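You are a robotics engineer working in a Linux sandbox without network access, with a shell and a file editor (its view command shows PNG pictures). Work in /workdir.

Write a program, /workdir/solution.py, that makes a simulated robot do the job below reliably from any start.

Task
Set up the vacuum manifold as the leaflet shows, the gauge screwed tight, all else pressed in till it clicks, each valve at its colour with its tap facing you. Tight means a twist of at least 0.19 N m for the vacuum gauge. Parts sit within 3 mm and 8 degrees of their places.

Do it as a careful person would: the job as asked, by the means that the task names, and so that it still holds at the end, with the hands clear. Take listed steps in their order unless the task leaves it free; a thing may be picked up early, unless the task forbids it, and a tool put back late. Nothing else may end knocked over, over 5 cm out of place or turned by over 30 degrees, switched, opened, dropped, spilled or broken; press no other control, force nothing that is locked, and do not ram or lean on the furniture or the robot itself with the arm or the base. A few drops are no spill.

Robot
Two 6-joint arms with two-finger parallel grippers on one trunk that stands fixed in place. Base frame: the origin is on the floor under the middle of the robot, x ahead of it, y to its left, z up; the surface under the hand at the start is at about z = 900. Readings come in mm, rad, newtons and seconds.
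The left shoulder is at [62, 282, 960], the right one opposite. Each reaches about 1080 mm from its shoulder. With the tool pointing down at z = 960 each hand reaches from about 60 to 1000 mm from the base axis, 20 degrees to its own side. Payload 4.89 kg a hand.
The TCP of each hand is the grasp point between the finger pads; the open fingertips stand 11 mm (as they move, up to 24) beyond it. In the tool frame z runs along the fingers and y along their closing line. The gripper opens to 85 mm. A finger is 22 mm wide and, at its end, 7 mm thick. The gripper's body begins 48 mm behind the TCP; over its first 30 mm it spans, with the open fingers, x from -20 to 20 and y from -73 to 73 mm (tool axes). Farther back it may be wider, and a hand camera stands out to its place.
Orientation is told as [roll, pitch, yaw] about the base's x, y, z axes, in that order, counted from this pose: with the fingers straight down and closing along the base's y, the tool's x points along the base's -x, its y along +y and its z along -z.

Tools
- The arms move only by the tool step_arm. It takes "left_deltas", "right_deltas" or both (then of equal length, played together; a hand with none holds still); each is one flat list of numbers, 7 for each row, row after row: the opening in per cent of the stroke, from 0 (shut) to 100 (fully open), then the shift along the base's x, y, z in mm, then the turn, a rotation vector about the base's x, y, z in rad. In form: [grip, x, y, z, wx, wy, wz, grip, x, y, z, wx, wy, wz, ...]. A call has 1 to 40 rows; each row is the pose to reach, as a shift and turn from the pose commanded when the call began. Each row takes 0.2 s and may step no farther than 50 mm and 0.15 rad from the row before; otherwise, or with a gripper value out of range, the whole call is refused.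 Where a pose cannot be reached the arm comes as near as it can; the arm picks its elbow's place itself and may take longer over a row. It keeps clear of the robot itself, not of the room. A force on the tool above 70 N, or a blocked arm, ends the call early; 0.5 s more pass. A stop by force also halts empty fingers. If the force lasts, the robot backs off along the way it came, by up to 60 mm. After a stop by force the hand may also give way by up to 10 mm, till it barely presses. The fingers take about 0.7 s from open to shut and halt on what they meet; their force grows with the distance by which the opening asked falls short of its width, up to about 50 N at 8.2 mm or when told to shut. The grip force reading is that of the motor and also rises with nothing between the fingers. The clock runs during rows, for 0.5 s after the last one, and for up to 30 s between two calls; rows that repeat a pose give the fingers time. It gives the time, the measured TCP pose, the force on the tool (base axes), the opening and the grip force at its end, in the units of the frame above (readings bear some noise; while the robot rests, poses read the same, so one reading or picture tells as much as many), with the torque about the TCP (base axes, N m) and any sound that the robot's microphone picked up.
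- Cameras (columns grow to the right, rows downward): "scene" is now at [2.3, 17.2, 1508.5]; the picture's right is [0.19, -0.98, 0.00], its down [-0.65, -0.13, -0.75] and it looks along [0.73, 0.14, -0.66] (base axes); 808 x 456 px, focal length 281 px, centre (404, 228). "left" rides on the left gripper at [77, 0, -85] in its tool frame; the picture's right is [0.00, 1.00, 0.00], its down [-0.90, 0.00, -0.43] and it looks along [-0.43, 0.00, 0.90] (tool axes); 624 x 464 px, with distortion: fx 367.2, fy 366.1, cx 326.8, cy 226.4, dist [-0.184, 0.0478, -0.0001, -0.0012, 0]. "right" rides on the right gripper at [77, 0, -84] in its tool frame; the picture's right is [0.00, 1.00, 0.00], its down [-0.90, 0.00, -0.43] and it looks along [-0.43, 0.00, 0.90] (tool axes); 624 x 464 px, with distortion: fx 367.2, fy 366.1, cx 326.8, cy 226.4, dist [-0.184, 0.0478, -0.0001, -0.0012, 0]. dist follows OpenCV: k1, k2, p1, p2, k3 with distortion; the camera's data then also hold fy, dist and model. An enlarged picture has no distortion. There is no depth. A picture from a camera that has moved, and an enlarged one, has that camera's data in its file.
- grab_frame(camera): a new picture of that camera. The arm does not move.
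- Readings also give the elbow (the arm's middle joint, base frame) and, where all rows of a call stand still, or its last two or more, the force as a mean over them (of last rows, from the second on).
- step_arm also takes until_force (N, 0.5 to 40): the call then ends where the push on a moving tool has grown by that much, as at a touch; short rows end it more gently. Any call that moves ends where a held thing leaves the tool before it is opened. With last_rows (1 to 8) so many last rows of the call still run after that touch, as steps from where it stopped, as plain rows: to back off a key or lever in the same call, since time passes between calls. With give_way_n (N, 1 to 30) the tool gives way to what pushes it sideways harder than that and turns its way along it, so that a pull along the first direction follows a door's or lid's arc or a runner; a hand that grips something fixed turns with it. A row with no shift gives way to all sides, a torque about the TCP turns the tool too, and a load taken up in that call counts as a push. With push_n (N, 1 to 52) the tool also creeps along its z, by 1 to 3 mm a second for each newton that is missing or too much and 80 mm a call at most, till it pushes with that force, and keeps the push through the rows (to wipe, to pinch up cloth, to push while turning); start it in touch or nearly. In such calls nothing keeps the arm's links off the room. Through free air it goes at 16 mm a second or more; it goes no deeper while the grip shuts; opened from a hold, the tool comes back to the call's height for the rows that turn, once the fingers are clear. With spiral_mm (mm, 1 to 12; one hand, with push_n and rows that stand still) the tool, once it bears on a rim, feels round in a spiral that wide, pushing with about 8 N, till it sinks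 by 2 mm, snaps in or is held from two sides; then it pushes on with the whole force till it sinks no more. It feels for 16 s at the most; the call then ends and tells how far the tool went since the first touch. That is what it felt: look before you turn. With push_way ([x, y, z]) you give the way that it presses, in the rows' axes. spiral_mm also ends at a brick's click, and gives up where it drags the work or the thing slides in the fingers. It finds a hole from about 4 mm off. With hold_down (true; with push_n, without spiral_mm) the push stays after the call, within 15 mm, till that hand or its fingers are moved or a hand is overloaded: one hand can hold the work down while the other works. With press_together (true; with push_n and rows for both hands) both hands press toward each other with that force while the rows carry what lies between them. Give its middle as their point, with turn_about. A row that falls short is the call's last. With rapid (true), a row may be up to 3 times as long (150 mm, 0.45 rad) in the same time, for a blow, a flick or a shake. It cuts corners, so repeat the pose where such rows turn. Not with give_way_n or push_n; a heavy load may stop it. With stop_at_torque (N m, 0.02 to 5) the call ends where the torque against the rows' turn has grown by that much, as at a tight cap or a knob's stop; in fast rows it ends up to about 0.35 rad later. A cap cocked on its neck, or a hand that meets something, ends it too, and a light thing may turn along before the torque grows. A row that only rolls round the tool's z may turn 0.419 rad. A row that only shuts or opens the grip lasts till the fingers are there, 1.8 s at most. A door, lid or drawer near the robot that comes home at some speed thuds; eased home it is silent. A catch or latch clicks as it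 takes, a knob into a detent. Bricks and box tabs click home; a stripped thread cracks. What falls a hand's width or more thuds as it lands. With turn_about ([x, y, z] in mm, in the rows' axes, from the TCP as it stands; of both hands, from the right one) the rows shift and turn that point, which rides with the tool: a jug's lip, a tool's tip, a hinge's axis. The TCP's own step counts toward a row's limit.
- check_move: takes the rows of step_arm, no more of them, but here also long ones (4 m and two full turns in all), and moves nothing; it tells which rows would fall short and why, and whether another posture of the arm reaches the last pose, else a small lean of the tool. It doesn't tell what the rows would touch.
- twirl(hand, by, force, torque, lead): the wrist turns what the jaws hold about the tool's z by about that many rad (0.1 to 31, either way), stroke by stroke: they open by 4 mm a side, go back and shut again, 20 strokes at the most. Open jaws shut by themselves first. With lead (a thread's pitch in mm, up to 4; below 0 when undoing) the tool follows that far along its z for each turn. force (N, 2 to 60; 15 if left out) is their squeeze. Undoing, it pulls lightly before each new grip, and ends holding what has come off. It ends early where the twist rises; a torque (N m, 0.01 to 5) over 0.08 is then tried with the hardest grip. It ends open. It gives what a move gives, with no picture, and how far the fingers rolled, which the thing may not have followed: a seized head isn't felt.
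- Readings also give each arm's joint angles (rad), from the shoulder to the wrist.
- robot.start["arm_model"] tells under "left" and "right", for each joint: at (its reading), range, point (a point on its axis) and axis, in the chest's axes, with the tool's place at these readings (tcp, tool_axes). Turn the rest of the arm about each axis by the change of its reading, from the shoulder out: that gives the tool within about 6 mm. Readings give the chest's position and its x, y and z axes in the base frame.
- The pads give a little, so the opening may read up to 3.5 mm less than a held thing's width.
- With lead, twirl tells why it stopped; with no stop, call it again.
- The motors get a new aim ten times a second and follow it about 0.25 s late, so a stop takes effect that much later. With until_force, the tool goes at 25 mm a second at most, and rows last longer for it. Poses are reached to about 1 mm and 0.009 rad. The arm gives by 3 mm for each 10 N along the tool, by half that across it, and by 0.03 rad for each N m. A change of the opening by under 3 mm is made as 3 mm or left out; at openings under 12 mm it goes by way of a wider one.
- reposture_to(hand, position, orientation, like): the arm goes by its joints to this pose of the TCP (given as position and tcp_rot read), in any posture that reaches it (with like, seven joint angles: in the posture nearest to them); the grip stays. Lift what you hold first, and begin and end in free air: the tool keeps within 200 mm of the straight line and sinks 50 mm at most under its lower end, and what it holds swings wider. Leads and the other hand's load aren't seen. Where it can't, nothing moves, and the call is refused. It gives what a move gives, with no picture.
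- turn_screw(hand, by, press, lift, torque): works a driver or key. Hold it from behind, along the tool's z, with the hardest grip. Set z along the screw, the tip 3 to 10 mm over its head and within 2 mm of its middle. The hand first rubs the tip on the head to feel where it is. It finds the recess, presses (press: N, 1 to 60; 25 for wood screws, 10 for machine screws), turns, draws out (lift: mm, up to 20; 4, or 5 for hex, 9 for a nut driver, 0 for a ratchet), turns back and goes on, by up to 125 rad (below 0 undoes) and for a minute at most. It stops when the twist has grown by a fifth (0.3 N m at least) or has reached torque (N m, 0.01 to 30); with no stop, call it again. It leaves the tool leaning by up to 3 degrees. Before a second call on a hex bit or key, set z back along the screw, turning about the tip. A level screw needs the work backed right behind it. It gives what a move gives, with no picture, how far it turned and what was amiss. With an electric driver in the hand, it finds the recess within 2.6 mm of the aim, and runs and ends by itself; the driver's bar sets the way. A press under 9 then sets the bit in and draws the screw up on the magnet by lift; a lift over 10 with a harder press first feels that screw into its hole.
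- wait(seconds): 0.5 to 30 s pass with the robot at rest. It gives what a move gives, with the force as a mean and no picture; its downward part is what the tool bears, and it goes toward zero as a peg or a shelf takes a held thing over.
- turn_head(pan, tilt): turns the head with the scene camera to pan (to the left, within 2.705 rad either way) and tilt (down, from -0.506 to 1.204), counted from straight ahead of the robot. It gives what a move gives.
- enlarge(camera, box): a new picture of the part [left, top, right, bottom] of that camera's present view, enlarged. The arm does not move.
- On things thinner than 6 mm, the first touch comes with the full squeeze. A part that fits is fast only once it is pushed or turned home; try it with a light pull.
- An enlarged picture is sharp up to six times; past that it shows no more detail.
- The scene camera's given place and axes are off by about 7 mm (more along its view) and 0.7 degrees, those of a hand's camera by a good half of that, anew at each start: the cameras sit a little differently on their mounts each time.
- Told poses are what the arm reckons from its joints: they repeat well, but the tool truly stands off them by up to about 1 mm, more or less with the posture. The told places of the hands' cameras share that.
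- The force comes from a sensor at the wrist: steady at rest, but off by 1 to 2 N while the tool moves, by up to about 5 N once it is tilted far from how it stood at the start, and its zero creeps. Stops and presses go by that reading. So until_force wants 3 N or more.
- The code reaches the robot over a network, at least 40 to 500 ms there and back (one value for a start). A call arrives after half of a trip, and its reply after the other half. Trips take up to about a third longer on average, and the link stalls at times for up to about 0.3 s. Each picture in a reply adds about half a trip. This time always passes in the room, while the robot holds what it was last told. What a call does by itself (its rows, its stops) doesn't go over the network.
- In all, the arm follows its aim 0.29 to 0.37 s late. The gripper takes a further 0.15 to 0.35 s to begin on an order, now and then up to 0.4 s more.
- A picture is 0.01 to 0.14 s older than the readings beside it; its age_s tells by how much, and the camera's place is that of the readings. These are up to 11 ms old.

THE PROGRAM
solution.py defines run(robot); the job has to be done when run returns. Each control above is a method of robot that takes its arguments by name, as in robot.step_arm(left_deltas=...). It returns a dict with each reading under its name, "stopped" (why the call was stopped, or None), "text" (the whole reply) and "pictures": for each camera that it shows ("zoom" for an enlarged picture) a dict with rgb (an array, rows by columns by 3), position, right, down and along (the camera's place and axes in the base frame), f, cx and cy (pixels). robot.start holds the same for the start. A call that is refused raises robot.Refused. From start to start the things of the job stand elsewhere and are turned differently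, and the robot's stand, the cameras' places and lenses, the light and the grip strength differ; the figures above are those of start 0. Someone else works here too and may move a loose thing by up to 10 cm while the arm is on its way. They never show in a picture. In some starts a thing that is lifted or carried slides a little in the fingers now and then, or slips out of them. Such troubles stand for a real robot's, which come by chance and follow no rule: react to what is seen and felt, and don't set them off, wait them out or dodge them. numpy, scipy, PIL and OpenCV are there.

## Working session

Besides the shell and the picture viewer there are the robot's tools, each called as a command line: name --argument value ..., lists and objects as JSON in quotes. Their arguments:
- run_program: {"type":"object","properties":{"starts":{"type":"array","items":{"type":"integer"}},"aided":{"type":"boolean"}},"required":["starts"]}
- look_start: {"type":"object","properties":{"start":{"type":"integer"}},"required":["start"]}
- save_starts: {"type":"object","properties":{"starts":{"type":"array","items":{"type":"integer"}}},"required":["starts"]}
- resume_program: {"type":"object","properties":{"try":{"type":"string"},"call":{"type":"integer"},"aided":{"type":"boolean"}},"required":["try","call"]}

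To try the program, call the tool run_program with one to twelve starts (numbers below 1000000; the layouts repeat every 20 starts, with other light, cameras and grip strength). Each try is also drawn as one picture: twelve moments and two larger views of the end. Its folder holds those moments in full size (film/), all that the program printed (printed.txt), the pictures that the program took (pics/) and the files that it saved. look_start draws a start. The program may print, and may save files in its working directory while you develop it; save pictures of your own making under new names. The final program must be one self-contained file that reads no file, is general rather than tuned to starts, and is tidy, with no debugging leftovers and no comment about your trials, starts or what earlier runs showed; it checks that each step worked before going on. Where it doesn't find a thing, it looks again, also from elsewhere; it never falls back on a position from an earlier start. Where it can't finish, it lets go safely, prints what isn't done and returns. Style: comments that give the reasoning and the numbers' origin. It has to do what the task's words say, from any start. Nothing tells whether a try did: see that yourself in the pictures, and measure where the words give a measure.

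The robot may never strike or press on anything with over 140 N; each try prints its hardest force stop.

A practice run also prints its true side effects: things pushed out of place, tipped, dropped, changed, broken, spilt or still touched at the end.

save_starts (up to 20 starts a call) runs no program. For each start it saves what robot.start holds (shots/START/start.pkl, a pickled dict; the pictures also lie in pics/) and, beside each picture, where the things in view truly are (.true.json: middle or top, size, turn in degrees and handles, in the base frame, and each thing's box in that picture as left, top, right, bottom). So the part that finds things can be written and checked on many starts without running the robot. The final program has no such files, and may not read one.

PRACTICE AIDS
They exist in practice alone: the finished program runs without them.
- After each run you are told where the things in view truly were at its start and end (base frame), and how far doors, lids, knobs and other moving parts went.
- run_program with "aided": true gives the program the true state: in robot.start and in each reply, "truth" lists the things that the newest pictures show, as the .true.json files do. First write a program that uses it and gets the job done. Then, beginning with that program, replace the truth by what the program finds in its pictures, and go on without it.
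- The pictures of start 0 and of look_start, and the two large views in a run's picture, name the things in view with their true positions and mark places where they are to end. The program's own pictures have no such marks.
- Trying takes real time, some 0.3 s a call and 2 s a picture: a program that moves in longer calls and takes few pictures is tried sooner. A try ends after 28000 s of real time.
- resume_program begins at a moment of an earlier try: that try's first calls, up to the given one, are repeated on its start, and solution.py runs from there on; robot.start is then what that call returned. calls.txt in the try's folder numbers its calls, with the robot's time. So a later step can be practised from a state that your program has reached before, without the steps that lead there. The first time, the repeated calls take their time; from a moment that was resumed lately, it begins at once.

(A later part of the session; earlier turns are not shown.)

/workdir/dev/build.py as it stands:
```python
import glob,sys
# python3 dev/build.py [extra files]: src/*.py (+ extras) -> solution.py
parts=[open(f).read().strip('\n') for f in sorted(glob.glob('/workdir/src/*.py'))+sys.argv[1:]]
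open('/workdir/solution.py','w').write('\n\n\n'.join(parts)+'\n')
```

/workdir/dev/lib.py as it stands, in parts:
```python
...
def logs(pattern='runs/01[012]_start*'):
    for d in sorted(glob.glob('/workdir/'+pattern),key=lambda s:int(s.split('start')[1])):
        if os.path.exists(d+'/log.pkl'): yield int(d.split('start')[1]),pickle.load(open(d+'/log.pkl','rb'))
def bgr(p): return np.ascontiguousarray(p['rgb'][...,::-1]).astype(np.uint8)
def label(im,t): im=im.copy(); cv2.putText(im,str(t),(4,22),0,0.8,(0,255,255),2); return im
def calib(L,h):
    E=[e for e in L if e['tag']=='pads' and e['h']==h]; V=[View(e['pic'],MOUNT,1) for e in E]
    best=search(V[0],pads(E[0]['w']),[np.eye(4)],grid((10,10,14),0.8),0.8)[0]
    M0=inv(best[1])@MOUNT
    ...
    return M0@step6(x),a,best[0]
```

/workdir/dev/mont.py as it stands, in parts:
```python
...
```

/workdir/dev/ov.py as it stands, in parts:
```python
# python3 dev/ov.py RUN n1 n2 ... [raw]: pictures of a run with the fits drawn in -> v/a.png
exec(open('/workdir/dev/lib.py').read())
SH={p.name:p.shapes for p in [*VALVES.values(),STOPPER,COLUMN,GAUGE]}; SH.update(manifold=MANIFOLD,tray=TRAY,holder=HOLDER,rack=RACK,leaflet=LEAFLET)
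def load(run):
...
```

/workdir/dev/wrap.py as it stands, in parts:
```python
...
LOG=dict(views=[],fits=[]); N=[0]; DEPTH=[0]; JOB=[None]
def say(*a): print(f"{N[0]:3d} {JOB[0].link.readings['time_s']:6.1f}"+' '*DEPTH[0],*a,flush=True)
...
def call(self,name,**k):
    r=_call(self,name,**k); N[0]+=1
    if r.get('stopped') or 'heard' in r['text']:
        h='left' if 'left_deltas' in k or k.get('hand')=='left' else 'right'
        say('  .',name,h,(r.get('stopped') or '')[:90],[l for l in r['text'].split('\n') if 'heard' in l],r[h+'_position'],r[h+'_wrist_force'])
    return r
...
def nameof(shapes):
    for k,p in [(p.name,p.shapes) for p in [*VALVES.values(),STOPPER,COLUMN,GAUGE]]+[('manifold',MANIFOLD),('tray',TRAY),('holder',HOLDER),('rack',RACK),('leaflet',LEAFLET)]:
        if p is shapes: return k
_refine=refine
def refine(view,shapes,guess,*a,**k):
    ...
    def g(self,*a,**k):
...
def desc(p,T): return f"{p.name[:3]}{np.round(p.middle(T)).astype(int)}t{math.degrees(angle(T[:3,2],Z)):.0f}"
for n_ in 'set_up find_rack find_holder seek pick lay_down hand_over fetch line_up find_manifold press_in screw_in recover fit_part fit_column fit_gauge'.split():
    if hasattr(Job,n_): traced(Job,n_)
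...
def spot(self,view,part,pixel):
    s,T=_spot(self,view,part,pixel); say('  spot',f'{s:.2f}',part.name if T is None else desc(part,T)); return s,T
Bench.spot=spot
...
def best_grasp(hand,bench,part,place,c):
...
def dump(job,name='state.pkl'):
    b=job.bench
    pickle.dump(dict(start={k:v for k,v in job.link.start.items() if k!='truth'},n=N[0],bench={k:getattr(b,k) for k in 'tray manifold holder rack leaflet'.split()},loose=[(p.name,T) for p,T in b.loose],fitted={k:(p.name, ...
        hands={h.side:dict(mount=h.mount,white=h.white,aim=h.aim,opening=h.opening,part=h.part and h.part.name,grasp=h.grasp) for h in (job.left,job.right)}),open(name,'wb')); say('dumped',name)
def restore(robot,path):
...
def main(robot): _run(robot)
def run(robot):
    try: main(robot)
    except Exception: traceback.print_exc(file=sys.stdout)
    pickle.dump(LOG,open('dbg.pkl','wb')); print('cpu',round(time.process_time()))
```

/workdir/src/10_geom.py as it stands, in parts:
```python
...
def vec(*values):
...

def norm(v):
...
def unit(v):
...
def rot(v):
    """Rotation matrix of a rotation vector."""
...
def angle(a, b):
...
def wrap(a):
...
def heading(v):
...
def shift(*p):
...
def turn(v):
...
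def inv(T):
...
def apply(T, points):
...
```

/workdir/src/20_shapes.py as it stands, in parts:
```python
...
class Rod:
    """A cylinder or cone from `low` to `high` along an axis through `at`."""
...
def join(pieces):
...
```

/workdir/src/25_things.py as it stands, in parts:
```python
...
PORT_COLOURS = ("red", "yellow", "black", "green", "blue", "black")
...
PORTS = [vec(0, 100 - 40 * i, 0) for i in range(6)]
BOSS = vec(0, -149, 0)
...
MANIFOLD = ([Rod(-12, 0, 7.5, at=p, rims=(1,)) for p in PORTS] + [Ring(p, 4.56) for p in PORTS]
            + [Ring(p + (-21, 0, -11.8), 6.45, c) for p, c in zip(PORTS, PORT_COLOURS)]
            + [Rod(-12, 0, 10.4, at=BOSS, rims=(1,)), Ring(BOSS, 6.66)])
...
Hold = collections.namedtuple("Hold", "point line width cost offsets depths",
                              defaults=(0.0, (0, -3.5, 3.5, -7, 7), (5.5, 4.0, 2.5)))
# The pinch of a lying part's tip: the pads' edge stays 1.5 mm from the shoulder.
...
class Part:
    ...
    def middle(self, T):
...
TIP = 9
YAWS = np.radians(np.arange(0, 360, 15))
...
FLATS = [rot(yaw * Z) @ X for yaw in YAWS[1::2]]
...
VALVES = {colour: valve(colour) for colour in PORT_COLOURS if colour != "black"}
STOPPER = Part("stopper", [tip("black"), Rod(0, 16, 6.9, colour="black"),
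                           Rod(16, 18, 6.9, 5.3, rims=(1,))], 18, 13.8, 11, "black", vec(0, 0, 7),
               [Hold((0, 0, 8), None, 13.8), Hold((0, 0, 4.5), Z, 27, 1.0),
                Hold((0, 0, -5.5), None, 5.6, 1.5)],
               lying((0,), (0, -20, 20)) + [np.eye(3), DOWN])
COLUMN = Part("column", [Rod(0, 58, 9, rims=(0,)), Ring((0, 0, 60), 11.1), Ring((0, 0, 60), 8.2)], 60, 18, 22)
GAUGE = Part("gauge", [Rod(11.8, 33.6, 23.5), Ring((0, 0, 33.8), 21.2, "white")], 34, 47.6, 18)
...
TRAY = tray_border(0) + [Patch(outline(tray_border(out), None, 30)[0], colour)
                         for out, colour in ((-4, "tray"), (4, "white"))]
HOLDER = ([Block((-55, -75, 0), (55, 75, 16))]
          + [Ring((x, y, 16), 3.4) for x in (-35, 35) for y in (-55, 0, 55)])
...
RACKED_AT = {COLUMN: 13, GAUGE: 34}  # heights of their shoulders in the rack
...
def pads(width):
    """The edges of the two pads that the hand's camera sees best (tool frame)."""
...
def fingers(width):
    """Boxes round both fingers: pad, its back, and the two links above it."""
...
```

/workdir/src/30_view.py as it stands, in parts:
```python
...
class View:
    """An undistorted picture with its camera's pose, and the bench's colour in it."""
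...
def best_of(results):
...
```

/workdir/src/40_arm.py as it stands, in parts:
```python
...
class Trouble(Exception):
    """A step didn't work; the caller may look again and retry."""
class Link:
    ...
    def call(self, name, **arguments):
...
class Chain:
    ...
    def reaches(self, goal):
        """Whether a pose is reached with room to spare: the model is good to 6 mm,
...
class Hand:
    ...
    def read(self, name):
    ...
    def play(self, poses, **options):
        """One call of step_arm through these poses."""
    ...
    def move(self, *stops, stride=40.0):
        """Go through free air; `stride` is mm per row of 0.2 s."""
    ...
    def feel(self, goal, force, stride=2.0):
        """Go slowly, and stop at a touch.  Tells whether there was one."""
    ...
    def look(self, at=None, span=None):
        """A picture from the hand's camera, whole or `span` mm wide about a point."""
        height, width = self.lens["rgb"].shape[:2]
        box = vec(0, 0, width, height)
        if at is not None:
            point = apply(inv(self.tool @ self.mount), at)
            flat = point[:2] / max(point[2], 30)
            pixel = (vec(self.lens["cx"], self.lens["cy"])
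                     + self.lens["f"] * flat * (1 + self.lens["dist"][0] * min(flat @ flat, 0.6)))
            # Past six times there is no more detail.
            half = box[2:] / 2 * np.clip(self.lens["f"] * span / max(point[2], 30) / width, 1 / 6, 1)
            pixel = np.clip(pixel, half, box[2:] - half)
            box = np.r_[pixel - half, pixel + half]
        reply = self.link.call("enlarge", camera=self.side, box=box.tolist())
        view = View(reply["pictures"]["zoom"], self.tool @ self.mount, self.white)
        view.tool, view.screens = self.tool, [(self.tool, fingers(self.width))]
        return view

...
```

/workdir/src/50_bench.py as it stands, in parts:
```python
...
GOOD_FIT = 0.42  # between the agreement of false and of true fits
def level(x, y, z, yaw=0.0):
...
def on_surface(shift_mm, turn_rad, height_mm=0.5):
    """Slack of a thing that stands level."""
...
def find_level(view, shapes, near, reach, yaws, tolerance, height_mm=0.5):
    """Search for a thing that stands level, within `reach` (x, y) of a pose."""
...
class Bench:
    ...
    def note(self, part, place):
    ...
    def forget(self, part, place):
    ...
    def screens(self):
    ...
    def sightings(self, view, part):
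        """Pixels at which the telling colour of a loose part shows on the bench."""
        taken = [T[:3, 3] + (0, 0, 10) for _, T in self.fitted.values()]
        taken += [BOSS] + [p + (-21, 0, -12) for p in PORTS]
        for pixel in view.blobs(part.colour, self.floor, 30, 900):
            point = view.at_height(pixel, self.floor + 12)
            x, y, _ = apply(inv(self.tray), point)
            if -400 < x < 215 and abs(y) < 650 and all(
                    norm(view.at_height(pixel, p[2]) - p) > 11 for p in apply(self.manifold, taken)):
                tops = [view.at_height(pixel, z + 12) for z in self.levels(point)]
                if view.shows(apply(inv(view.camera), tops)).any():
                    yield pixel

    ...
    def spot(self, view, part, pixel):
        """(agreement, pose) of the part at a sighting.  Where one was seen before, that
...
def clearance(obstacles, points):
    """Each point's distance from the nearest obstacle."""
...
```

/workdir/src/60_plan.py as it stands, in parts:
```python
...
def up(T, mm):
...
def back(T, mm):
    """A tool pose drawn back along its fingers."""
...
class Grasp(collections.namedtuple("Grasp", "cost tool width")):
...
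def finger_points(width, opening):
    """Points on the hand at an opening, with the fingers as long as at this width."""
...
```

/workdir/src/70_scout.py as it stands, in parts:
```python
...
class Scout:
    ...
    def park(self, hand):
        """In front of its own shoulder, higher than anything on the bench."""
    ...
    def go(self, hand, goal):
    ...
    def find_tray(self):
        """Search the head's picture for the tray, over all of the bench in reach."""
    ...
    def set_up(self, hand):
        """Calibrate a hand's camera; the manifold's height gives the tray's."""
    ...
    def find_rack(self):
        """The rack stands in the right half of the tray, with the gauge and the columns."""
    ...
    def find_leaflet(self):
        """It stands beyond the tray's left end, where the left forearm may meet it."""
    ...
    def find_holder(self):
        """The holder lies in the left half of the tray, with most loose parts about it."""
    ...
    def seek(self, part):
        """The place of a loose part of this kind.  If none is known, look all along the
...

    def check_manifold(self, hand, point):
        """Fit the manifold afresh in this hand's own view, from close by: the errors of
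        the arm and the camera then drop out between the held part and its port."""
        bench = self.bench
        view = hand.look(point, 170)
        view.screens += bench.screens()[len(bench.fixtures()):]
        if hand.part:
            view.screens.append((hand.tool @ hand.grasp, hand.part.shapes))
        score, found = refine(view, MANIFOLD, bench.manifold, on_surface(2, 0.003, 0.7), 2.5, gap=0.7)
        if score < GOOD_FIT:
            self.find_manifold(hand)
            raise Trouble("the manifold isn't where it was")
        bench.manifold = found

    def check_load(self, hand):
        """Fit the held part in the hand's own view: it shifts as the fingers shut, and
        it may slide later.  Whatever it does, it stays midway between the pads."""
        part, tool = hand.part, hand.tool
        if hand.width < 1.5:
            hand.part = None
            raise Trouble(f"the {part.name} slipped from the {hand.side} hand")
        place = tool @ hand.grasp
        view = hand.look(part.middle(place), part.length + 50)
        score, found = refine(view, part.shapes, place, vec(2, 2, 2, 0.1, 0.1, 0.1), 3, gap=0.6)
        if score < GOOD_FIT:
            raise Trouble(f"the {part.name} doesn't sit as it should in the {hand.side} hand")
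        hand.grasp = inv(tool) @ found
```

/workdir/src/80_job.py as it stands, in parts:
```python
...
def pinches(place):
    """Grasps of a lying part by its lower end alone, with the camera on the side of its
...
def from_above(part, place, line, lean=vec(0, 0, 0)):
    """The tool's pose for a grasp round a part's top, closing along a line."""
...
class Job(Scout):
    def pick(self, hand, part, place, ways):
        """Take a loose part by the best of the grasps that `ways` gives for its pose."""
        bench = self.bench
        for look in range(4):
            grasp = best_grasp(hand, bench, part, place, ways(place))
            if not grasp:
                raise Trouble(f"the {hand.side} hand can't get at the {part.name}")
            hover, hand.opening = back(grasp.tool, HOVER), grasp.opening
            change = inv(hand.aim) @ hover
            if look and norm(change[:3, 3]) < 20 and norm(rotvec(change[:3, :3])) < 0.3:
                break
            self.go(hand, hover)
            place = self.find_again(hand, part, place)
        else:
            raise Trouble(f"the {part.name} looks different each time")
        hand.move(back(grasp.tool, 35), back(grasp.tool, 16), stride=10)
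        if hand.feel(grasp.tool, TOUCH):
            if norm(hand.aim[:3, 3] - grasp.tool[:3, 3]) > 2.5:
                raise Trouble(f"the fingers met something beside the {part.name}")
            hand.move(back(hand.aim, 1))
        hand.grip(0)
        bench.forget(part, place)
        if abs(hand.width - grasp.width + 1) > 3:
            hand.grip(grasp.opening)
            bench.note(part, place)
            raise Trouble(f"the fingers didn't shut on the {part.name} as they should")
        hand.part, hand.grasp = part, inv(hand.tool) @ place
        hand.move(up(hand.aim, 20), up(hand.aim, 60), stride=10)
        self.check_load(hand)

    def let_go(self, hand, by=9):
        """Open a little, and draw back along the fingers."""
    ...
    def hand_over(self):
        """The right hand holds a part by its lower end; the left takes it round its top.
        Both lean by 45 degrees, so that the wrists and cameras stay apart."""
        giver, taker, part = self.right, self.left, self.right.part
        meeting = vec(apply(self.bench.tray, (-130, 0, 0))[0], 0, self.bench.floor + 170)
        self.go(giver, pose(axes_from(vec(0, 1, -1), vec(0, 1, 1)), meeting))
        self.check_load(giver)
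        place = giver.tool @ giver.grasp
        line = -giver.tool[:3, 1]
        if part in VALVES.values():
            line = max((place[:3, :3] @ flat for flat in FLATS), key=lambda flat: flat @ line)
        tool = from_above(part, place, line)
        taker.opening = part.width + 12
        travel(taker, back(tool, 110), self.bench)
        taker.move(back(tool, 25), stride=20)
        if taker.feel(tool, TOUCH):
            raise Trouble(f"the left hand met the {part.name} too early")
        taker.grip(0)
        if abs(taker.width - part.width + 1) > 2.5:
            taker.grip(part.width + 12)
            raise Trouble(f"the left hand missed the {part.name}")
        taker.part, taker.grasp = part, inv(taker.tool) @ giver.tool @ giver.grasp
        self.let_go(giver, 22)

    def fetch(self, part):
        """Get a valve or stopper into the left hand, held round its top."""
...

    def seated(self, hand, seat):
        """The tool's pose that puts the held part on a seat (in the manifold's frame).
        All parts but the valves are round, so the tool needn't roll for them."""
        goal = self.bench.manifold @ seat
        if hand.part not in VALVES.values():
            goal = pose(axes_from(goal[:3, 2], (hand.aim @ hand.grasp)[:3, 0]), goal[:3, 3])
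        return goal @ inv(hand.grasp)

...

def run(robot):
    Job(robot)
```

```bash
cd /workdir && python3 - <<'E'
def sub(f,a,b):
    s=open(f).read(); assert s.count(a)==1,(f,a,s.count(a)); open(f,'w').write(s.replace(a,b))
sub('src/50_bench.py','taken += [BOSS] + [p + (-21, 0, -12) for p in PORTS]','taken += [BOSS] + PORTS + [p + (-21, 0, -12) for p in PORTS]')
sub('src/40_arm.py','''view.tool, view.screens = self.tool, [(self.tool, fingers(self.width))]''','''# The pads look a little thicker than they read; their edges mustn't count as a part's.
        view.tool, view.screens = self.tool, [(self.tool, fingers(max(self.width - 1.2, 0)))]''')
s=open('src/70_scout.py').read()
a=s.index('    def check_manifold(')
s=s[:a]+'''    def check_manifold(self, hand, point):
        """Fit the manifold afresh in this hand's own view, from close by: the errors of
        the arm and the camera then drop out between the held part and its port."""
        bench = self.bench
        view = hand.look(point, 190)
        view.screens += [(bench.manifold @ T, part.shapes) for part, T in bench.fitted.values()]
        if hand.part:
            view.screens.append((hand.tool @ hand.grasp, hand.part.shapes))
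        # The round bodies of the fitted parts stand in for the ports that they hide.
        shapes = MANIFOLD + [Rod(0, part.length - 2 * (part is STOPPER), 7, at=T[:3, 3], rims=(1,))
                             for part, T in bench.fitted.values() if part not in RACKED_AT]
        score, found = refine(view, shapes, bench.manifold, on_surface(2, 0.003, 0.7), 2.5, gap=0.7)
        if score < GOOD_FIT:
            raise Trouble("the manifold isn't where it was")
        bench.manifold = found

    def check_width(self, hand):
        """Shut fingers are empty."""
        if hand.width < 2:
            part, hand.part = hand.part, None
            raise Trouble(f"the {part.name} slipped from the {hand.side} hand")

    def check_load(self, hand):
        """Fit the held part in the hand's own view: it shifts as the fingers shut, and
        it may slide later.  Whatever it does, its axis stays midway between the pads."""
        self.check_width(hand)
        part, tool = hand.part, hand.tool
        guess = tool @ hand.grasp
        view = hand.look(part.middle(guess), part.length + 50)
        score, found = refine(view, part.shapes, guess, vec(2, 2, 2, 0.05, 0.05, 0.05), 3, gap=0.6,
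                              belief=lambda T: apply(inv(tool) @ T, (0 * Z, 30 * Z))[:, 1] / 0.1)
        if score < 0.35:  # lower than GOOD_FIT, as the pads hide the clearest edges
            raise Trouble(f"the {part.name} doesn't sit as it should in the {hand.side} hand")
        # One picture tells the distance only to about 1.5 mm.  The grasp told it to
        # about 0.6 mm, unless the part has plainly moved since.
        sight = unit(part.middle(found) - view.camera[:3, 3])
        moved = part.middle(found) - part.middle(guess)
        doubt = 0.6 + norm(np.cross(moved, sight))
        hand.grasp = inv(tool) @ shift(-sight * (moved @ sight) * 1.5 ** 2 / (1.5 ** 2 + doubt ** 2)) @ found
'''
open('src/70_scout.py','w').write(s)
sub('src/80_job.py','''stride=10)
        self.check_load(hand)
''','''stride=10)
        self.check_width(hand)
''')
sub('src/80_job.py','line = -giver.tool[:3, 1]','line = giver.tool[:3, 1]')
s=open('src/80_job.py').read()
a=s.index('    def seated(')
s=s[:a]+'''    def facing(self, hand, part, grasp, seat):
        """The seat (manifold frame), turned as the part is to sit on it, or None if the
        hand can't get there.  A valve's tap faces the robot; the other parts are round,
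        and go in whichever way leaves the fingers room."""
        bench, options = self.bench, []
        obstacles, points = bench.obstacles(), finger_points(part.width, part.width + 9)
        for yaw in [math.pi] if part in VALVES.values() else YAWS:
            tool = bench.manifold @ seat @ turn(yaw * Z) @ inv(grasp)
            room = clearance(obstacles, apply(tool, points)).min()
            if room > 1.5 and hand.chain.reaches(tool) and hand.chain.reaches(up(tool, TIP + 10)):
                options.append((min(room, 6) - angle(tool[:3, 0], hand.aim[:3, 0]), seat @ turn(yaw * Z)))
        return best_of(options)[1]

    def take_racked(self, part, seat):
        """Take the gauge or a column with the right hand, which alone reaches the rack.
        For the far ports its wrist has to lean back toward the shoulder, so it takes a
        column with the least lean that will do at the seat."""
        hand, places = self.right, self.seek(part)
        for lean in np.radians((0, -10, 10, -20, 20, -30, 30, -38, 38, -45, 45)):
            def ways(T):
                return [Grasp(0, from_above(part, T, line, lean * line), part.width) for line in FLATS]

            if self.facing(hand, part, inv(ways(np.eye(4))[0].tool), seat) is not None:
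                options = [(best_grasp(hand, self.bench, part, T, ways(T)), T) for T in places]
                cost, place = best_of((-grasp.cost, T) for grasp, T in options if grasp)
                if place is not None:
                    return self.pick(hand, part, place, ways)
        raise Trouble(f"the right hand can't bring the {part.name} to its place")

    def line_up(self, hand, seat):
        """Hold the part over its seat, and look at both.  Gives the turned seat and the
        tool's pose with the part home."""
        bench = self.bench
        self.check_width(hand)
        seat = self.facing(hand, hand.part, hand.grasp, seat)
        if seat is None:
            raise Trouble(f"the {hand.side} hand can't bring the {hand.part.name} to its place")
        self.go(hand, up(bench.manifold @ seat @ inv(hand.grasp), TIP + 10))
        self.check_load(hand)
        self.check_manifold(hand, apply(bench.manifold, seat[:3, 3]))
        return seat, bench.manifold @ seat @ inv(hand.grasp)

    def enter(self, hand, home, rim):
        """Feel the tip into its hole, and give the tool's pose there.  A tip slides in
        from 0.8 mm off; one that stops higher than `rim` above home is on the rim.  It
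        is then tried round about, first along the line of sight, where the doubt is most."""
        sight = heading((home @ hand.grasp)[:3, 3] - (home @ hand.mount)[:3, 3])
        rings = [(0, 0)] + [(1.3, a) for a in (180, 0, 120, 240, 60, 300)] + [(2.6, a) for a in range(0, 360, 45)]
        for radius, degrees in rings:
            goal = shift(rot((sight + math.radians(degrees)) * Z) @ (radius * X)) @ home
            hand.move(up(goal, TIP + 3), stride=4)
            hand.feel(up(goal, -3), 6.0, 1.0)
            height = hand.aim[2, 3] - goal[2, 3]
            if height < rim:
                return
            hand.move(up(hand.aim, TIP + 3 - height), stride=4)
            self.check_width(hand)
        raise Trouble(f"the {hand.part.name} didn't find its hole")

    def press_home(self, hand):
        """Press till it clicks.  The arm gives way like a spring, about 1.8 N for each mm,
        so each step adds some 6 N; a push fit takes 45 N at most."""
        start, rest = hand.aim, hand.read("wrist_force")[2]
        for depth in np.arange(3.5, 45, 3.5):
            reply = hand.play([up(start, 1.75 - depth), up(start, -depth)])
            clicked = "snap" in reply["text"] or "click" in reply["text"]
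            if clicked or reply["stopped"] or hand.read("wrist_force")[2] - rest > 52:
                break
        hand.move(up(hand.aim, hand.tool[2, 3] - hand.aim[2, 3]), stride=5)
        if not clicked:
            hand.move(up(hand.aim, TIP + 10), stride=4)
            raise Trouble(f"the {hand.part.name} didn't click home")

    def screw_tight(self, hand):
        """The thread has a pitch of 1 mm and takes about three turns.  0.25 N m is a
        third more than the job asks for, which covers the sensor's error."""
        for _ in range(6):
            reply = self.link.call("twirl", hand=hand.side, by=2 * math.pi, force=20, torque=0.25, lead=1.0)
            hand.aim, hand.opening, hand.part = hand.tool, hand.width, None
            if "twist" in (reply["stopped"] or ""):
                return hand.move(back(hand.aim, 30), stride=15)
        raise Trouble("the gauge didn't come tight")

    def fit_part(self, name, part, seat):
        hand = self.right if part in RACKED_AT else self.left
        if hand.part is not part:
            if part in RACKED_AT:
                self.take_racked(part, seat)
            else:
                self.fetch(part)
        seat, home = self.line_up(hand, seat)
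        if part is GAUGE:
            self.enter(hand, home, 6.5)
            self.screw_tight(hand)
        else:
            self.enter(hand, home, 5.5)
            self.press_home(hand)
            self.let_go(hand)
        self.bench.fitted[name] = part, seat


def steps():
    """(name, part, seat) in the leaflet's order.  The columns go on from the far port,
    so that the leaning hand is always over valves that are still bare."""
    ports = list(enumerate(zip(PORT_COLOURS, PORTS), 1))
    yield "the gauge", GAUGE, shift(BOSS)
    yield from ((f"the stopper in port {n}", STOPPER, shift(p)) for n, (c, p) in ports if c == "black")
    yield from ((f"the valve in port {n}", VALVES[c], shift(p)) for n, (c, p) in ports if c != "black")
    yield from ((f"the column on valve {n}", COLUMN, up(shift(p), VALVES[c].length))
                for n, (c, p) in ports if c != "black")


def run(robot):
    job = Job(robot)
    job.find_tray()
    job.set_up(job.right)
    job.find_rack()
    job.set_up(job.left)
    job.find_leaflet()
    job.find_holder()
    for step in steps():
        job.fit_part(*step)
    job.park(job.left)
    job.park(job.right)
'''
open('src/80_job.py','w').write(s)
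s=open('dev/wrap.py').read()
s=s.replace("press_in screw_in recover fit_part fit_column fit_gauge","enter press_home screw_tight take_racked recover fit_part")
s=s.replace("if p is shapes: return k","if p is shapes or p[0] is shapes[0] and len(p)<len(shapes): return k")
s=s.replace("say('  spot',f'{s:.2f}',part.name if T is None else desc(part,T)); return s,T","s>0.33 and say('  spot',f'{s:.2f}',desc(part,T)); return s,T")
s=s.replace("""(r.get('stopped') or '')[:90]""","""(r.get('stopped') or '').replace('the force on the tool changed by as much as was asked','touch')[:75].replace('; the commanded pose is','')""")
s=s.replace("PARTS={","""_fp=Job.fit_part
def fp(self,name,part,seat):
    dump(self,f's{N[0]}.pkl'); _fp(self,name,part,seat)
Job.fit_part=fp
_en=Job.enter
def en(self,hand,home,*a):
    say('  home',home[:3,3]); r=_en(self,hand,home,*a); say('  entered',hand.tool[:3,3]-home[:3,3]); self._home=home; return r
Job.enter=en
PARTS={""")
s=s.replace("; say('dumped',name)","")
s=s.replace("start={k:v for k,v in job.link.start.items() if k!='truth'}","start={k:(v if k!='pictures' else {c:dict(p,rgb=np.ones(p['rgb'].shape,np.uint8)*200 if 0 else p['rgb'][::1] if c!='scene' else None) for c,p in v.items()}) for k,v in job.link.start.items() if k!='truth'}")
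s=s.replace("    pickle.dump(LOG,","""    try:
        t=robot.grab_frame(camera='scene')
    except Exception: pass
    pickle.dump(LOG,""") if 0 else s
s=s.replace("def run(robot):\n    try: main(robot)","def run(robot):\n    out=sys.stdout; sys.stdout=open('log.txt','w')\n    try: main(robot)")
s=s.replace("print('cpu',round(time.process_time()))","sys.stdout.close(); sys.stdout=out\n    L=open('log.txt').read().split('\\n'); print('\\n'.join([l[:150] for l in L if '!!' in l or 'Error' in l or 'Not done' in l][-12:])); print('cpu',round(time.process_time()))")
open('dev/wrap.py','w').write(s)
E
python3 dev/build.py dev/wrap.py && python3 -c "import solution"
```

```text
(no output)
```

run_program --starts '[0]'

```text
start 0: the program ran to its end; ended at 318 s after 97 calls; force stops 0; side effects: none; picture: runs/014_start0/film.png
truly, at the start (base frame, mm): vacuum gauge middle [657.0, -248.0, 950.0], turned -90.0 degrees; luer stopper middle [635.0, 515.0, 911.0], turned 25.0 degrees; luer stopper middle [709.0, 73.0, 911.0], turned -106.0 degrees; red luer valve middle [661.0, 306.0, 912.0], turned -45.0 degrees; yellow luer valve middle [617.0, 465.0, 931.0], turned -90.0 degrees; green luer valve middle [687.0, 465.0, 931.0], turned -90.0 degrees; blue luer valve middle [557.0, 349.0, 912.0], turned 72.0 degrees; binding column middle [622.0, -140.0, 942.0], turned -90.0 degrees; binding column middle [622.0, -190.0, 942.0], turned -90.0 degrees; binding column middle [692.0, -140.0, 942.0], turned -90.0 degrees; binding column middle [692.0, -190.0, 942.0], turned -90.0 degrees; vacuum manifold middle [607.0, 108.0, 934.0], turned -90.0 degrees; valve holder middle [657.0, 410.0, 912.0], turned -90.0 degrees; manifold tray middle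 [657.0, 110.0, 906.0], turned -90.0 degrees
truly, at the end (base frame, mm): vacuum gauge middle [609.0, -4.0, 977.0], turned -84.0 degrees; luer stopper middle [636.0, 513.0, 911.0], turned -60.0 degrees; luer stopper middle [611.0, 165.0, 969.0], turned -103.0 degrees; red luer valve middle [661.0, 306.0, 912.0], turned -45.0 degrees; yellow luer valve middle [618.0, 465.0, 931.0], turned -90.0 degrees; green luer valve middle [688.0, 465.0, 931.0], turned -90.0 degrees; blue luer valve middle [557.0, 349.0, 912.0], turned 72.0 degrees; binding column middle [622.0, -140.0, 942.0], turned -90.0 degrees; binding column middle [622.0, -190.0, 942.0], turned -90.0 degrees; binding column middle [692.0, -140.0, 942.0], turned -90.0 degrees; binding column middle [692.0, -190.0, 942.0], turned -90.0 degrees; vacuum manifold middle [607.0, 108.0, 934.0], turned -91.0 degrees; manifold tray middle [657.0, 110.0, 906.0], turned -90.0 degrees; valve holder middle [657.0, 410.0, 912.0], turned -90.0 degrees; column holder middle [657.0, -190.0, 921.0], turned -90.0 degrees; conical flask middle [965.0, 375.0, 987.0], turned 95.0 degrees
truly, parts that move: rear unit fourth drawer slides from 0 (shut) to 300 (open) mm: 0 at the start, 0 to 0 on the way, 0 at the end
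 97  317.8    !! the left hand can't get at the stopper
cpu 32
```

```bash
cd /workdir && sed -n '/fit_part the gauge/,$p' runs/014_start0/log.txt | cut -c1-165 | grep -v "^  File\|^    " 
```

```text
 42   53.1 fit_part the gauge gauge 
 42   53.1  take_racked gauge 
 42   53.1   seek gauge
 42   53.1     grasp right c0.03 w47.6 lean0 yaw15 [ 657.91 -247.8   974.65] 0.0s
 42   53.1   pick right gauge  
 42   53.1      grasp right c0.03 w47.6 lean0 yaw15 [ 657.91 -247.8   974.65] 0.0s
 45   92.3      fit find_again gauge 0.81 [ 657.21 -247.72  938.07] d [-0.7  -0.01  0.99] [-0.1  0.2  0. ]
 45   92.3      grasp right c0.00 w47.6 lean0 yaw15 [ 657.34 -247.77  975.63] 0.0s
 49  103.8  line_up right 
 51  106.9     fit check_load gauge 0.75 [611.56  -3.36 982.36] d [ 0.04  0.32 -0.01] [-0.  -0.1 -0. ]
 51  106.9     load w47.6 [ 0.11  0.02 37.41] axis [ 0. -0. -1.] tap [-0.97 -0.26 -0.  ]
 52  106.9     fit check_manifold None 0.85 [610.92 145.12 964.43] d [-0.67 -0.28  0.38] [0.  0.1 0. ]
 52  106.9    home [ 610.96   -3.83 1001.49]
 52  106.9  enter right  
 54  114.0     . step_arm right stopped in row 12 (right hand): touch; the commanded pose now lies on the r [] [611.4, -3.7, 1005.7] [-0.4, 0.1, 0.7]
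 54  114.0    entered [0.44 0.13 4.21]
 54  114.0  screw_tight right
 57  220.7     . twirl right the twist at the wrist rose to the torque asked for [] [609.2, -3.7, 1005.4] [-0.7, -0.6, -0.5]
 58  222.6 fit_part the stopper in port 3 stopper 
 58  222.6  fetch stopper
 58  222.6   seek stopper
 58  222.6     grasp right c1.27 w5.6 lean0 yaw-106 [705.42  59.   931.26] 0.0s
 58  222.6     grasp left c0.13 w13.8 lean0 yaw74 [710.94  78.74 930.31] 0.1s
 58  222.6     grasp right c0.09 w13.8 lean0 yaw74 [710.94  78.74 930.31] 0.1s
 58  222.6   pick right stopper  
 58  222.6      grasp right c0.09 w13.8 lean0 yaw74 [710.94  78.74 930.31] 0.1s
 60  226.1      spot 0.64 sto[707  74 911]t90
 60  226.1      grasp right c0.45 w13.8 lean0 yaw72 [708.31  77.79 931.59] 0.1s
 64  237.7   lay_down right
 69  249.8      spot 0.68 sto[432   0 907]t90
 69  249.8   pick right stopper  
 69  249.8      grasp right c0.91 w5.6 lean0 yaw-108 [426.96 -16.19 926.08] 0.0s
 72  258.5      spot 0.68 sto[433   0 907]t89
 72  258.5      grasp right c0.60 w5.6 lean0 yaw-108 [427.25 -16.24 925.82] 0.0s
 76  269.3   hand_over
 78  272.4      fit check_load stopper 0.66 [ 527.85   21.61 1069.36] d [0.1  0.11 0.19] [-0.1  0.  -0. ]
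 78  272.4      load w5.7 [11.79  0.02 18.81] axis [ 1.   -0.   -0.01] tap [-0. -1. -0.]
 84  290.3  line_up left 
 87  297.8     fit check_load stopper 0.72 [610.67 165.66 984.25] d [0.21 0.56 1.06] [-2.1 -0.1 -0. ]
 87  297.8     load w13.5 [-0.18  0.02 30.18] axis [ 0.03 -0.   -1.  ] tap [ 0. -1.  0.]
 88  297.8     fit check_manifold None 0.77 [611.05 144.55 964.14] d [ 0.13 -0.57 -0.29] [-0.1  0.  -0.5]
 88  297.8    home [611.02 163.76 994.32]
 88  297.8  enter left  
 90  305.3     . step_arm left stopped in row 15 (left hand): touch; the commanded pose now lies on the ro [] [611.2, 163.7, 995.9] [0.2, -1.1, 2.6]
 90  305.3    entered [ 0.18 -0.06  1.58]
 90  305.3  press_home left
 94  311.4     . step_arm left  ['heard: snap'] [610.8, 163.9, 994.8] [-4.1, 0.9, 28.6]
 97  317.8 fit_part the stopper in port 6 stopper 
 97  317.8  fetch stopper
 97  317.8   seek stopper
 97  317.8     grasp right None 0.0s
 97  317.8     grasp left None 0.7s
 97  317.8     grasp right None 0.7s
 97  317.8   pick left stopper  
 97  317.8      grasp left None 0.7s
 97  317.8    !! the left hand can't get at the stopper
Traceback (most recent call last):
<run_path>.Trouble: the left hand can't get at the stopper
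```

```bash
cd /workdir && cat > /tmp/t7.py <<'E'
exec(open('/workdir/dev/lib.py').read())
P=pickle.load(open('/tmp/parts.pkl','rb')); OUT={}
for s,L in logs():
    d=P[s]; M,ag,_=calib(L,'left'); b=Bench(); e=[e for e in L if e['tag']=='survey'][0]
    N={t['name']:np.array(t['centre']) for t in e['truth']}; c=N['valve holder']-[0,300,0]
    v=View(e['pic'],e['T']@M,d['W'])
    sc,b.tray=find_level(v,TRAY,level(c[0]+15,c[1]-20,904),(45,45),np.radians([-2,0,2]),2.5,0.1)
    sc,b.holder=find_level(v,HOLDER,level(c[0],c[1]+300,904),(9,9),[0],2,0.1)
    b.manifold=level(c[0]-46,c[1]+35,964)
    for z in L:
        if not z['tag'].startswith('zoom'): continue
        name=z['tag'][5:]; part=STOPPER if 'stopper' in name else VALVES[name.split()[0]]
        v=View(z['pic'],z['T']@M,d['W']); v.screens=b.screens()+[(z['T'],fingers(85))]
        for sc,T in [b.spot(v,part,p) for p in b.sightings(v,part)]:
            if sc>0.45: b.note(part,T)
    OUT[s]=dict(tray=b.tray,holder=b.holder,manifold=b.manifold,loose=[(p.name,T) for p,T in b.loose])
pickle.dump(OUT,open('/workdir/dev/benches.pkl','wb'))
E
python3 /tmp/t7.py
python3 - <<'E'
def sub(f,a,b):
    s=open(f).read(); assert s.count(a)==1,(f,a,s.count(a)); open(f,'w').write(s.replace(a,b))
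import os; os.chdir('/workdir')
sub('src/25_things.py','(5.5, 4.0, 2.5)))','(5.5, 4.0, 2.5, 1.0)))')
E
cat > dev/plantest.py <<'E'
exec(open('/workdir/dev/lib.py').read()); import types
st=pickle.load(open('/workdir/shots/0/start.pkl','rb')); link=types.SimpleNamespace(start=st,readings=st)
H=[Hand(link,'left'),Hand(link,'right')]; PARTS={p.name:p for p in [*VALVES.values(),STOPPER]}
order=['stopper','red valve','yellow valve','green valve','blue valve']
for s,d in pickle.load(open('/workdir/dev/benches.pkl','rb')).items():
    b=Bench(); b.tray,b.holder,b.manifold=d['tray'],d['holder'],d['manifold']; b.loose=[(PARTS[n],T) for n,T in d['loose']]
    out=[]; t0=time.time()
    for p,T in sorted(b.loose,key=lambda e:order.index(e[0].name)):
        if T[2,2]>0.9: out.append(p.name[:3]+' up'); b.forget(p,T); continue
        pin=best_grasp(H[1],b,p,T,pinches(T)); g=best_grasp(H[0],b,p,T,ALL(p,T))
        if g: room=clearance(b.obstacles(without=(p,T),ground=False),apply(g.tool,finger_points(g.width,g.opening))).min()
        out.append(p.name[:3]+(f' P{pin.cost:.1f}' if pin else '')+(f' c{g.cost:.1f} w{g.width:.0f} r{room:.1f} l{math.degrees(angle(g.tool[:3,2],-Z)):.0f}' if g else ' NONE')); b.forget(p,T)
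    print(s,' | '.join(out),f'{time.time()-t0:.0f}s')
E
sed -i 's/^order=/ALL=lambda p,T: grasps(T,p.holds)\norder=/' dev/plantest.py; python3 dev/plantest.py
```

```text
20 sto c4.9 w14 r1.5 l15 | sto NONE | sto P0.8 c0.1 w14 r23.4 l0 | red c3.5 w27 r4.1 l16 | yel up | gre up | blu P1.6 c0.0 w14 r12.3 l0 6s
21 sto c1.1 w14 r3.1 l0 | sto NONE | sto P0.8 c0.1 w14 r7.2 l0 | red up | yel c0.1 w14 r4.6 l0 | gre up | blu P1.7 c1.4 w41 r4.7 l2 3s
23 sto c2.1 w27 r3.7 l3 | sto c0.5 w14 r6.7 l0 | red c0.5 w14 r13.5 l0 | yel up | gre c2.1 w6 r16.3 l0 | blu c0.3 w14 r17.8 l0 1s
24 sto c3.2 w6 r3.0 l0 | sto P2.6 c2.0 w27 r17.6 l0 | red c1.5 w41 r7.3 l2 | yel c1.2 w41 r3.7 l2 | gre c3.0 w6 r3.8 l0 | blu up 2s
25 sto P1.3 c0.6 w14 r30.8 l0 | sto P2.5 c0.0 w14 r15.4 l0 | red up | yel c0.2 w14 r8.0 l0 | gre c3.0 w41 r4.8 l14 | blu c0.1 w14 r5.2 l0 2s
26 sto c1.8 w14 r3.3 l0 | sto c0.5 w14 r8.5 l0 | red c2.9 w41 r2.8 l2 | yel c3.3 w6 r3.3 l15 | gre c6.2 w41 r1.4 l30 | blu c0.1 w14 r17.4 l0 3s
27 sto P0.9 c0.0 w14 r19.8 l0 | sto c1.1 w14 r4.1 l0 | red P2.3 c1.2 w41 r4.7 l1 | yel NONE | gre c2.2 w6 r11.8 l0 | blu up 2s
29 sto c0.1 w14 r5.6 l0 | sto P0.7 c0.1 w14 r25.4 l0 | red c2.2 w6 r5.5 l0 | yel c3.7 w14 r2.6 l15 | gre c0.0 w14 r5.4 l0 | blu c0.2 w14 r6.3 l0 2s
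30 sto c0.7 w14 r3.4 l0 | sto c1.2 w27 r10.2 l1 | red c1.0 w41 r8.3 l0 | yel c2.4 w41 r3.5 l16 | gre c0.1 w14 r9.6 l0 | blu c0.3 w14 r14.6 l0 2s
31 sto c0.1 w14 r3.7 l0 | sto c0.1 w14 r13.6 l0 | red c0.7 w14 r3.0 l0 | yel up | gre up | blu up 1s
32 sto c0.0 w14 r12.5 l0 | sto c2.0 w14 r15.6 l15 | red c2.1 w6 r28.8 l0 | yel c2.6 w6 r6.7 l0 | gre c0.1 w14 r3.5 l0 | blu up 3s
35 sto c0.1 w14 r12.4 l0 | sto c0.0 w14 r16.1 l0 | red c0.0 w14 r17.3 l0 | yel c0.1 w14 r15.4 l0 | gre c0.1 w14 r3.7 l0 | blu c2.1 w6 r30.4 l0 1s
36 sto c1.7 w27 r3.7 l0 | sto NONE | sto c1.5 w14 r2.8 l0 | red c0.3 w14 r13.1 l0 | yel NONE | gre c2.1 w6 r26.5 l0 | blu P1.9 c2.1 w6 r16.9 l0 6s
37 sto c0.6 w14 r30.3 l0 | sto NONE | red c1.2 w14 r3.2 l0 | yel NONE | gre c0.6 w14 r10.8 l0 | blu P2.8 c2.5 w6 r29.8 l0 2s
38 sto c1.1 w14 r2.7 l0 | sto c0.0 w14 r36.9 l0 | red c0.1 w14 r20.7 l0 | yel P3.1 c0.1 w14 r5.1 l0 | gre c3.7 w41 r1.8 l1 | blu c0.0 w14 r13.1 l0 2s
39 sto P1.4 c0.5 w14 r24.1 l0 | sto c4.0 w14 r2.0 l15 | red c0.5 w14 r24.6 l0 | yel c0.6 w14 r3.4 l0 | gre c0.6 w14 r4.1 l15 | blu c0.0 w14 r11.0 l0 2s
```

```bash
cd /workdir && cat > /tmp/t8.py <<'E'
exec(open('/workdir/dev/lib.py').read())
PARTS={p.name:p for p in [*VALVES.values(),STOPPER]}
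B=pickle.load(open('/workdir/dev/benches.pkl','rb')); ims=[]
for s in (20,21,36,37): print(s,[(PARTS[n].middle(inv(B[s]['tray'])@T).round(0),round(math.degrees(angle(T[:3,2],Z)))) for n,T in B[s]['loose'] if n=='stopper'])
for s,L in logs():
    for e in L:
        if (s,e['tag']) in [(27,'zoom yellow luer valve'),(36,'zoom yellow luer valve'),(37,'zoom yellow luer valve'),(26,'zoom green luer valve')] or s==37 and 'stopper' in e['tag']: ims.append(label((255*(bgr(e['pic'])/255)**.7).astype(np.uint8),s))
ims=[cv2.resize(i,(440,323)) for i in ims]
cv2.imwrite('v/a.png',np.vstack([np.hstack(ims[i:i+3]) for i in (0,3)]))
E
python3 /tmp/t8.py
```

```text
20 [(array([-22., 404.,   8.]), 89), (array([-43., 362.,  10.]), 102), (array([ 53., -37.,   7.]), 88)]
21 [(array([-93., 387.,   6.]), 90), (array([-45., 337.,   8.]), 102), (array([ 32., -11.,   7.]), 89)]
36 [(array([  1., 216.,   7.]), 90), (array([-45., 261.,  10.]), 103), (array([-73., 239.,   8.]), 90)]
37 [(array([ 58., 171.,   5.]), 90), (array([135., 100.,   5.]), 90)]
```

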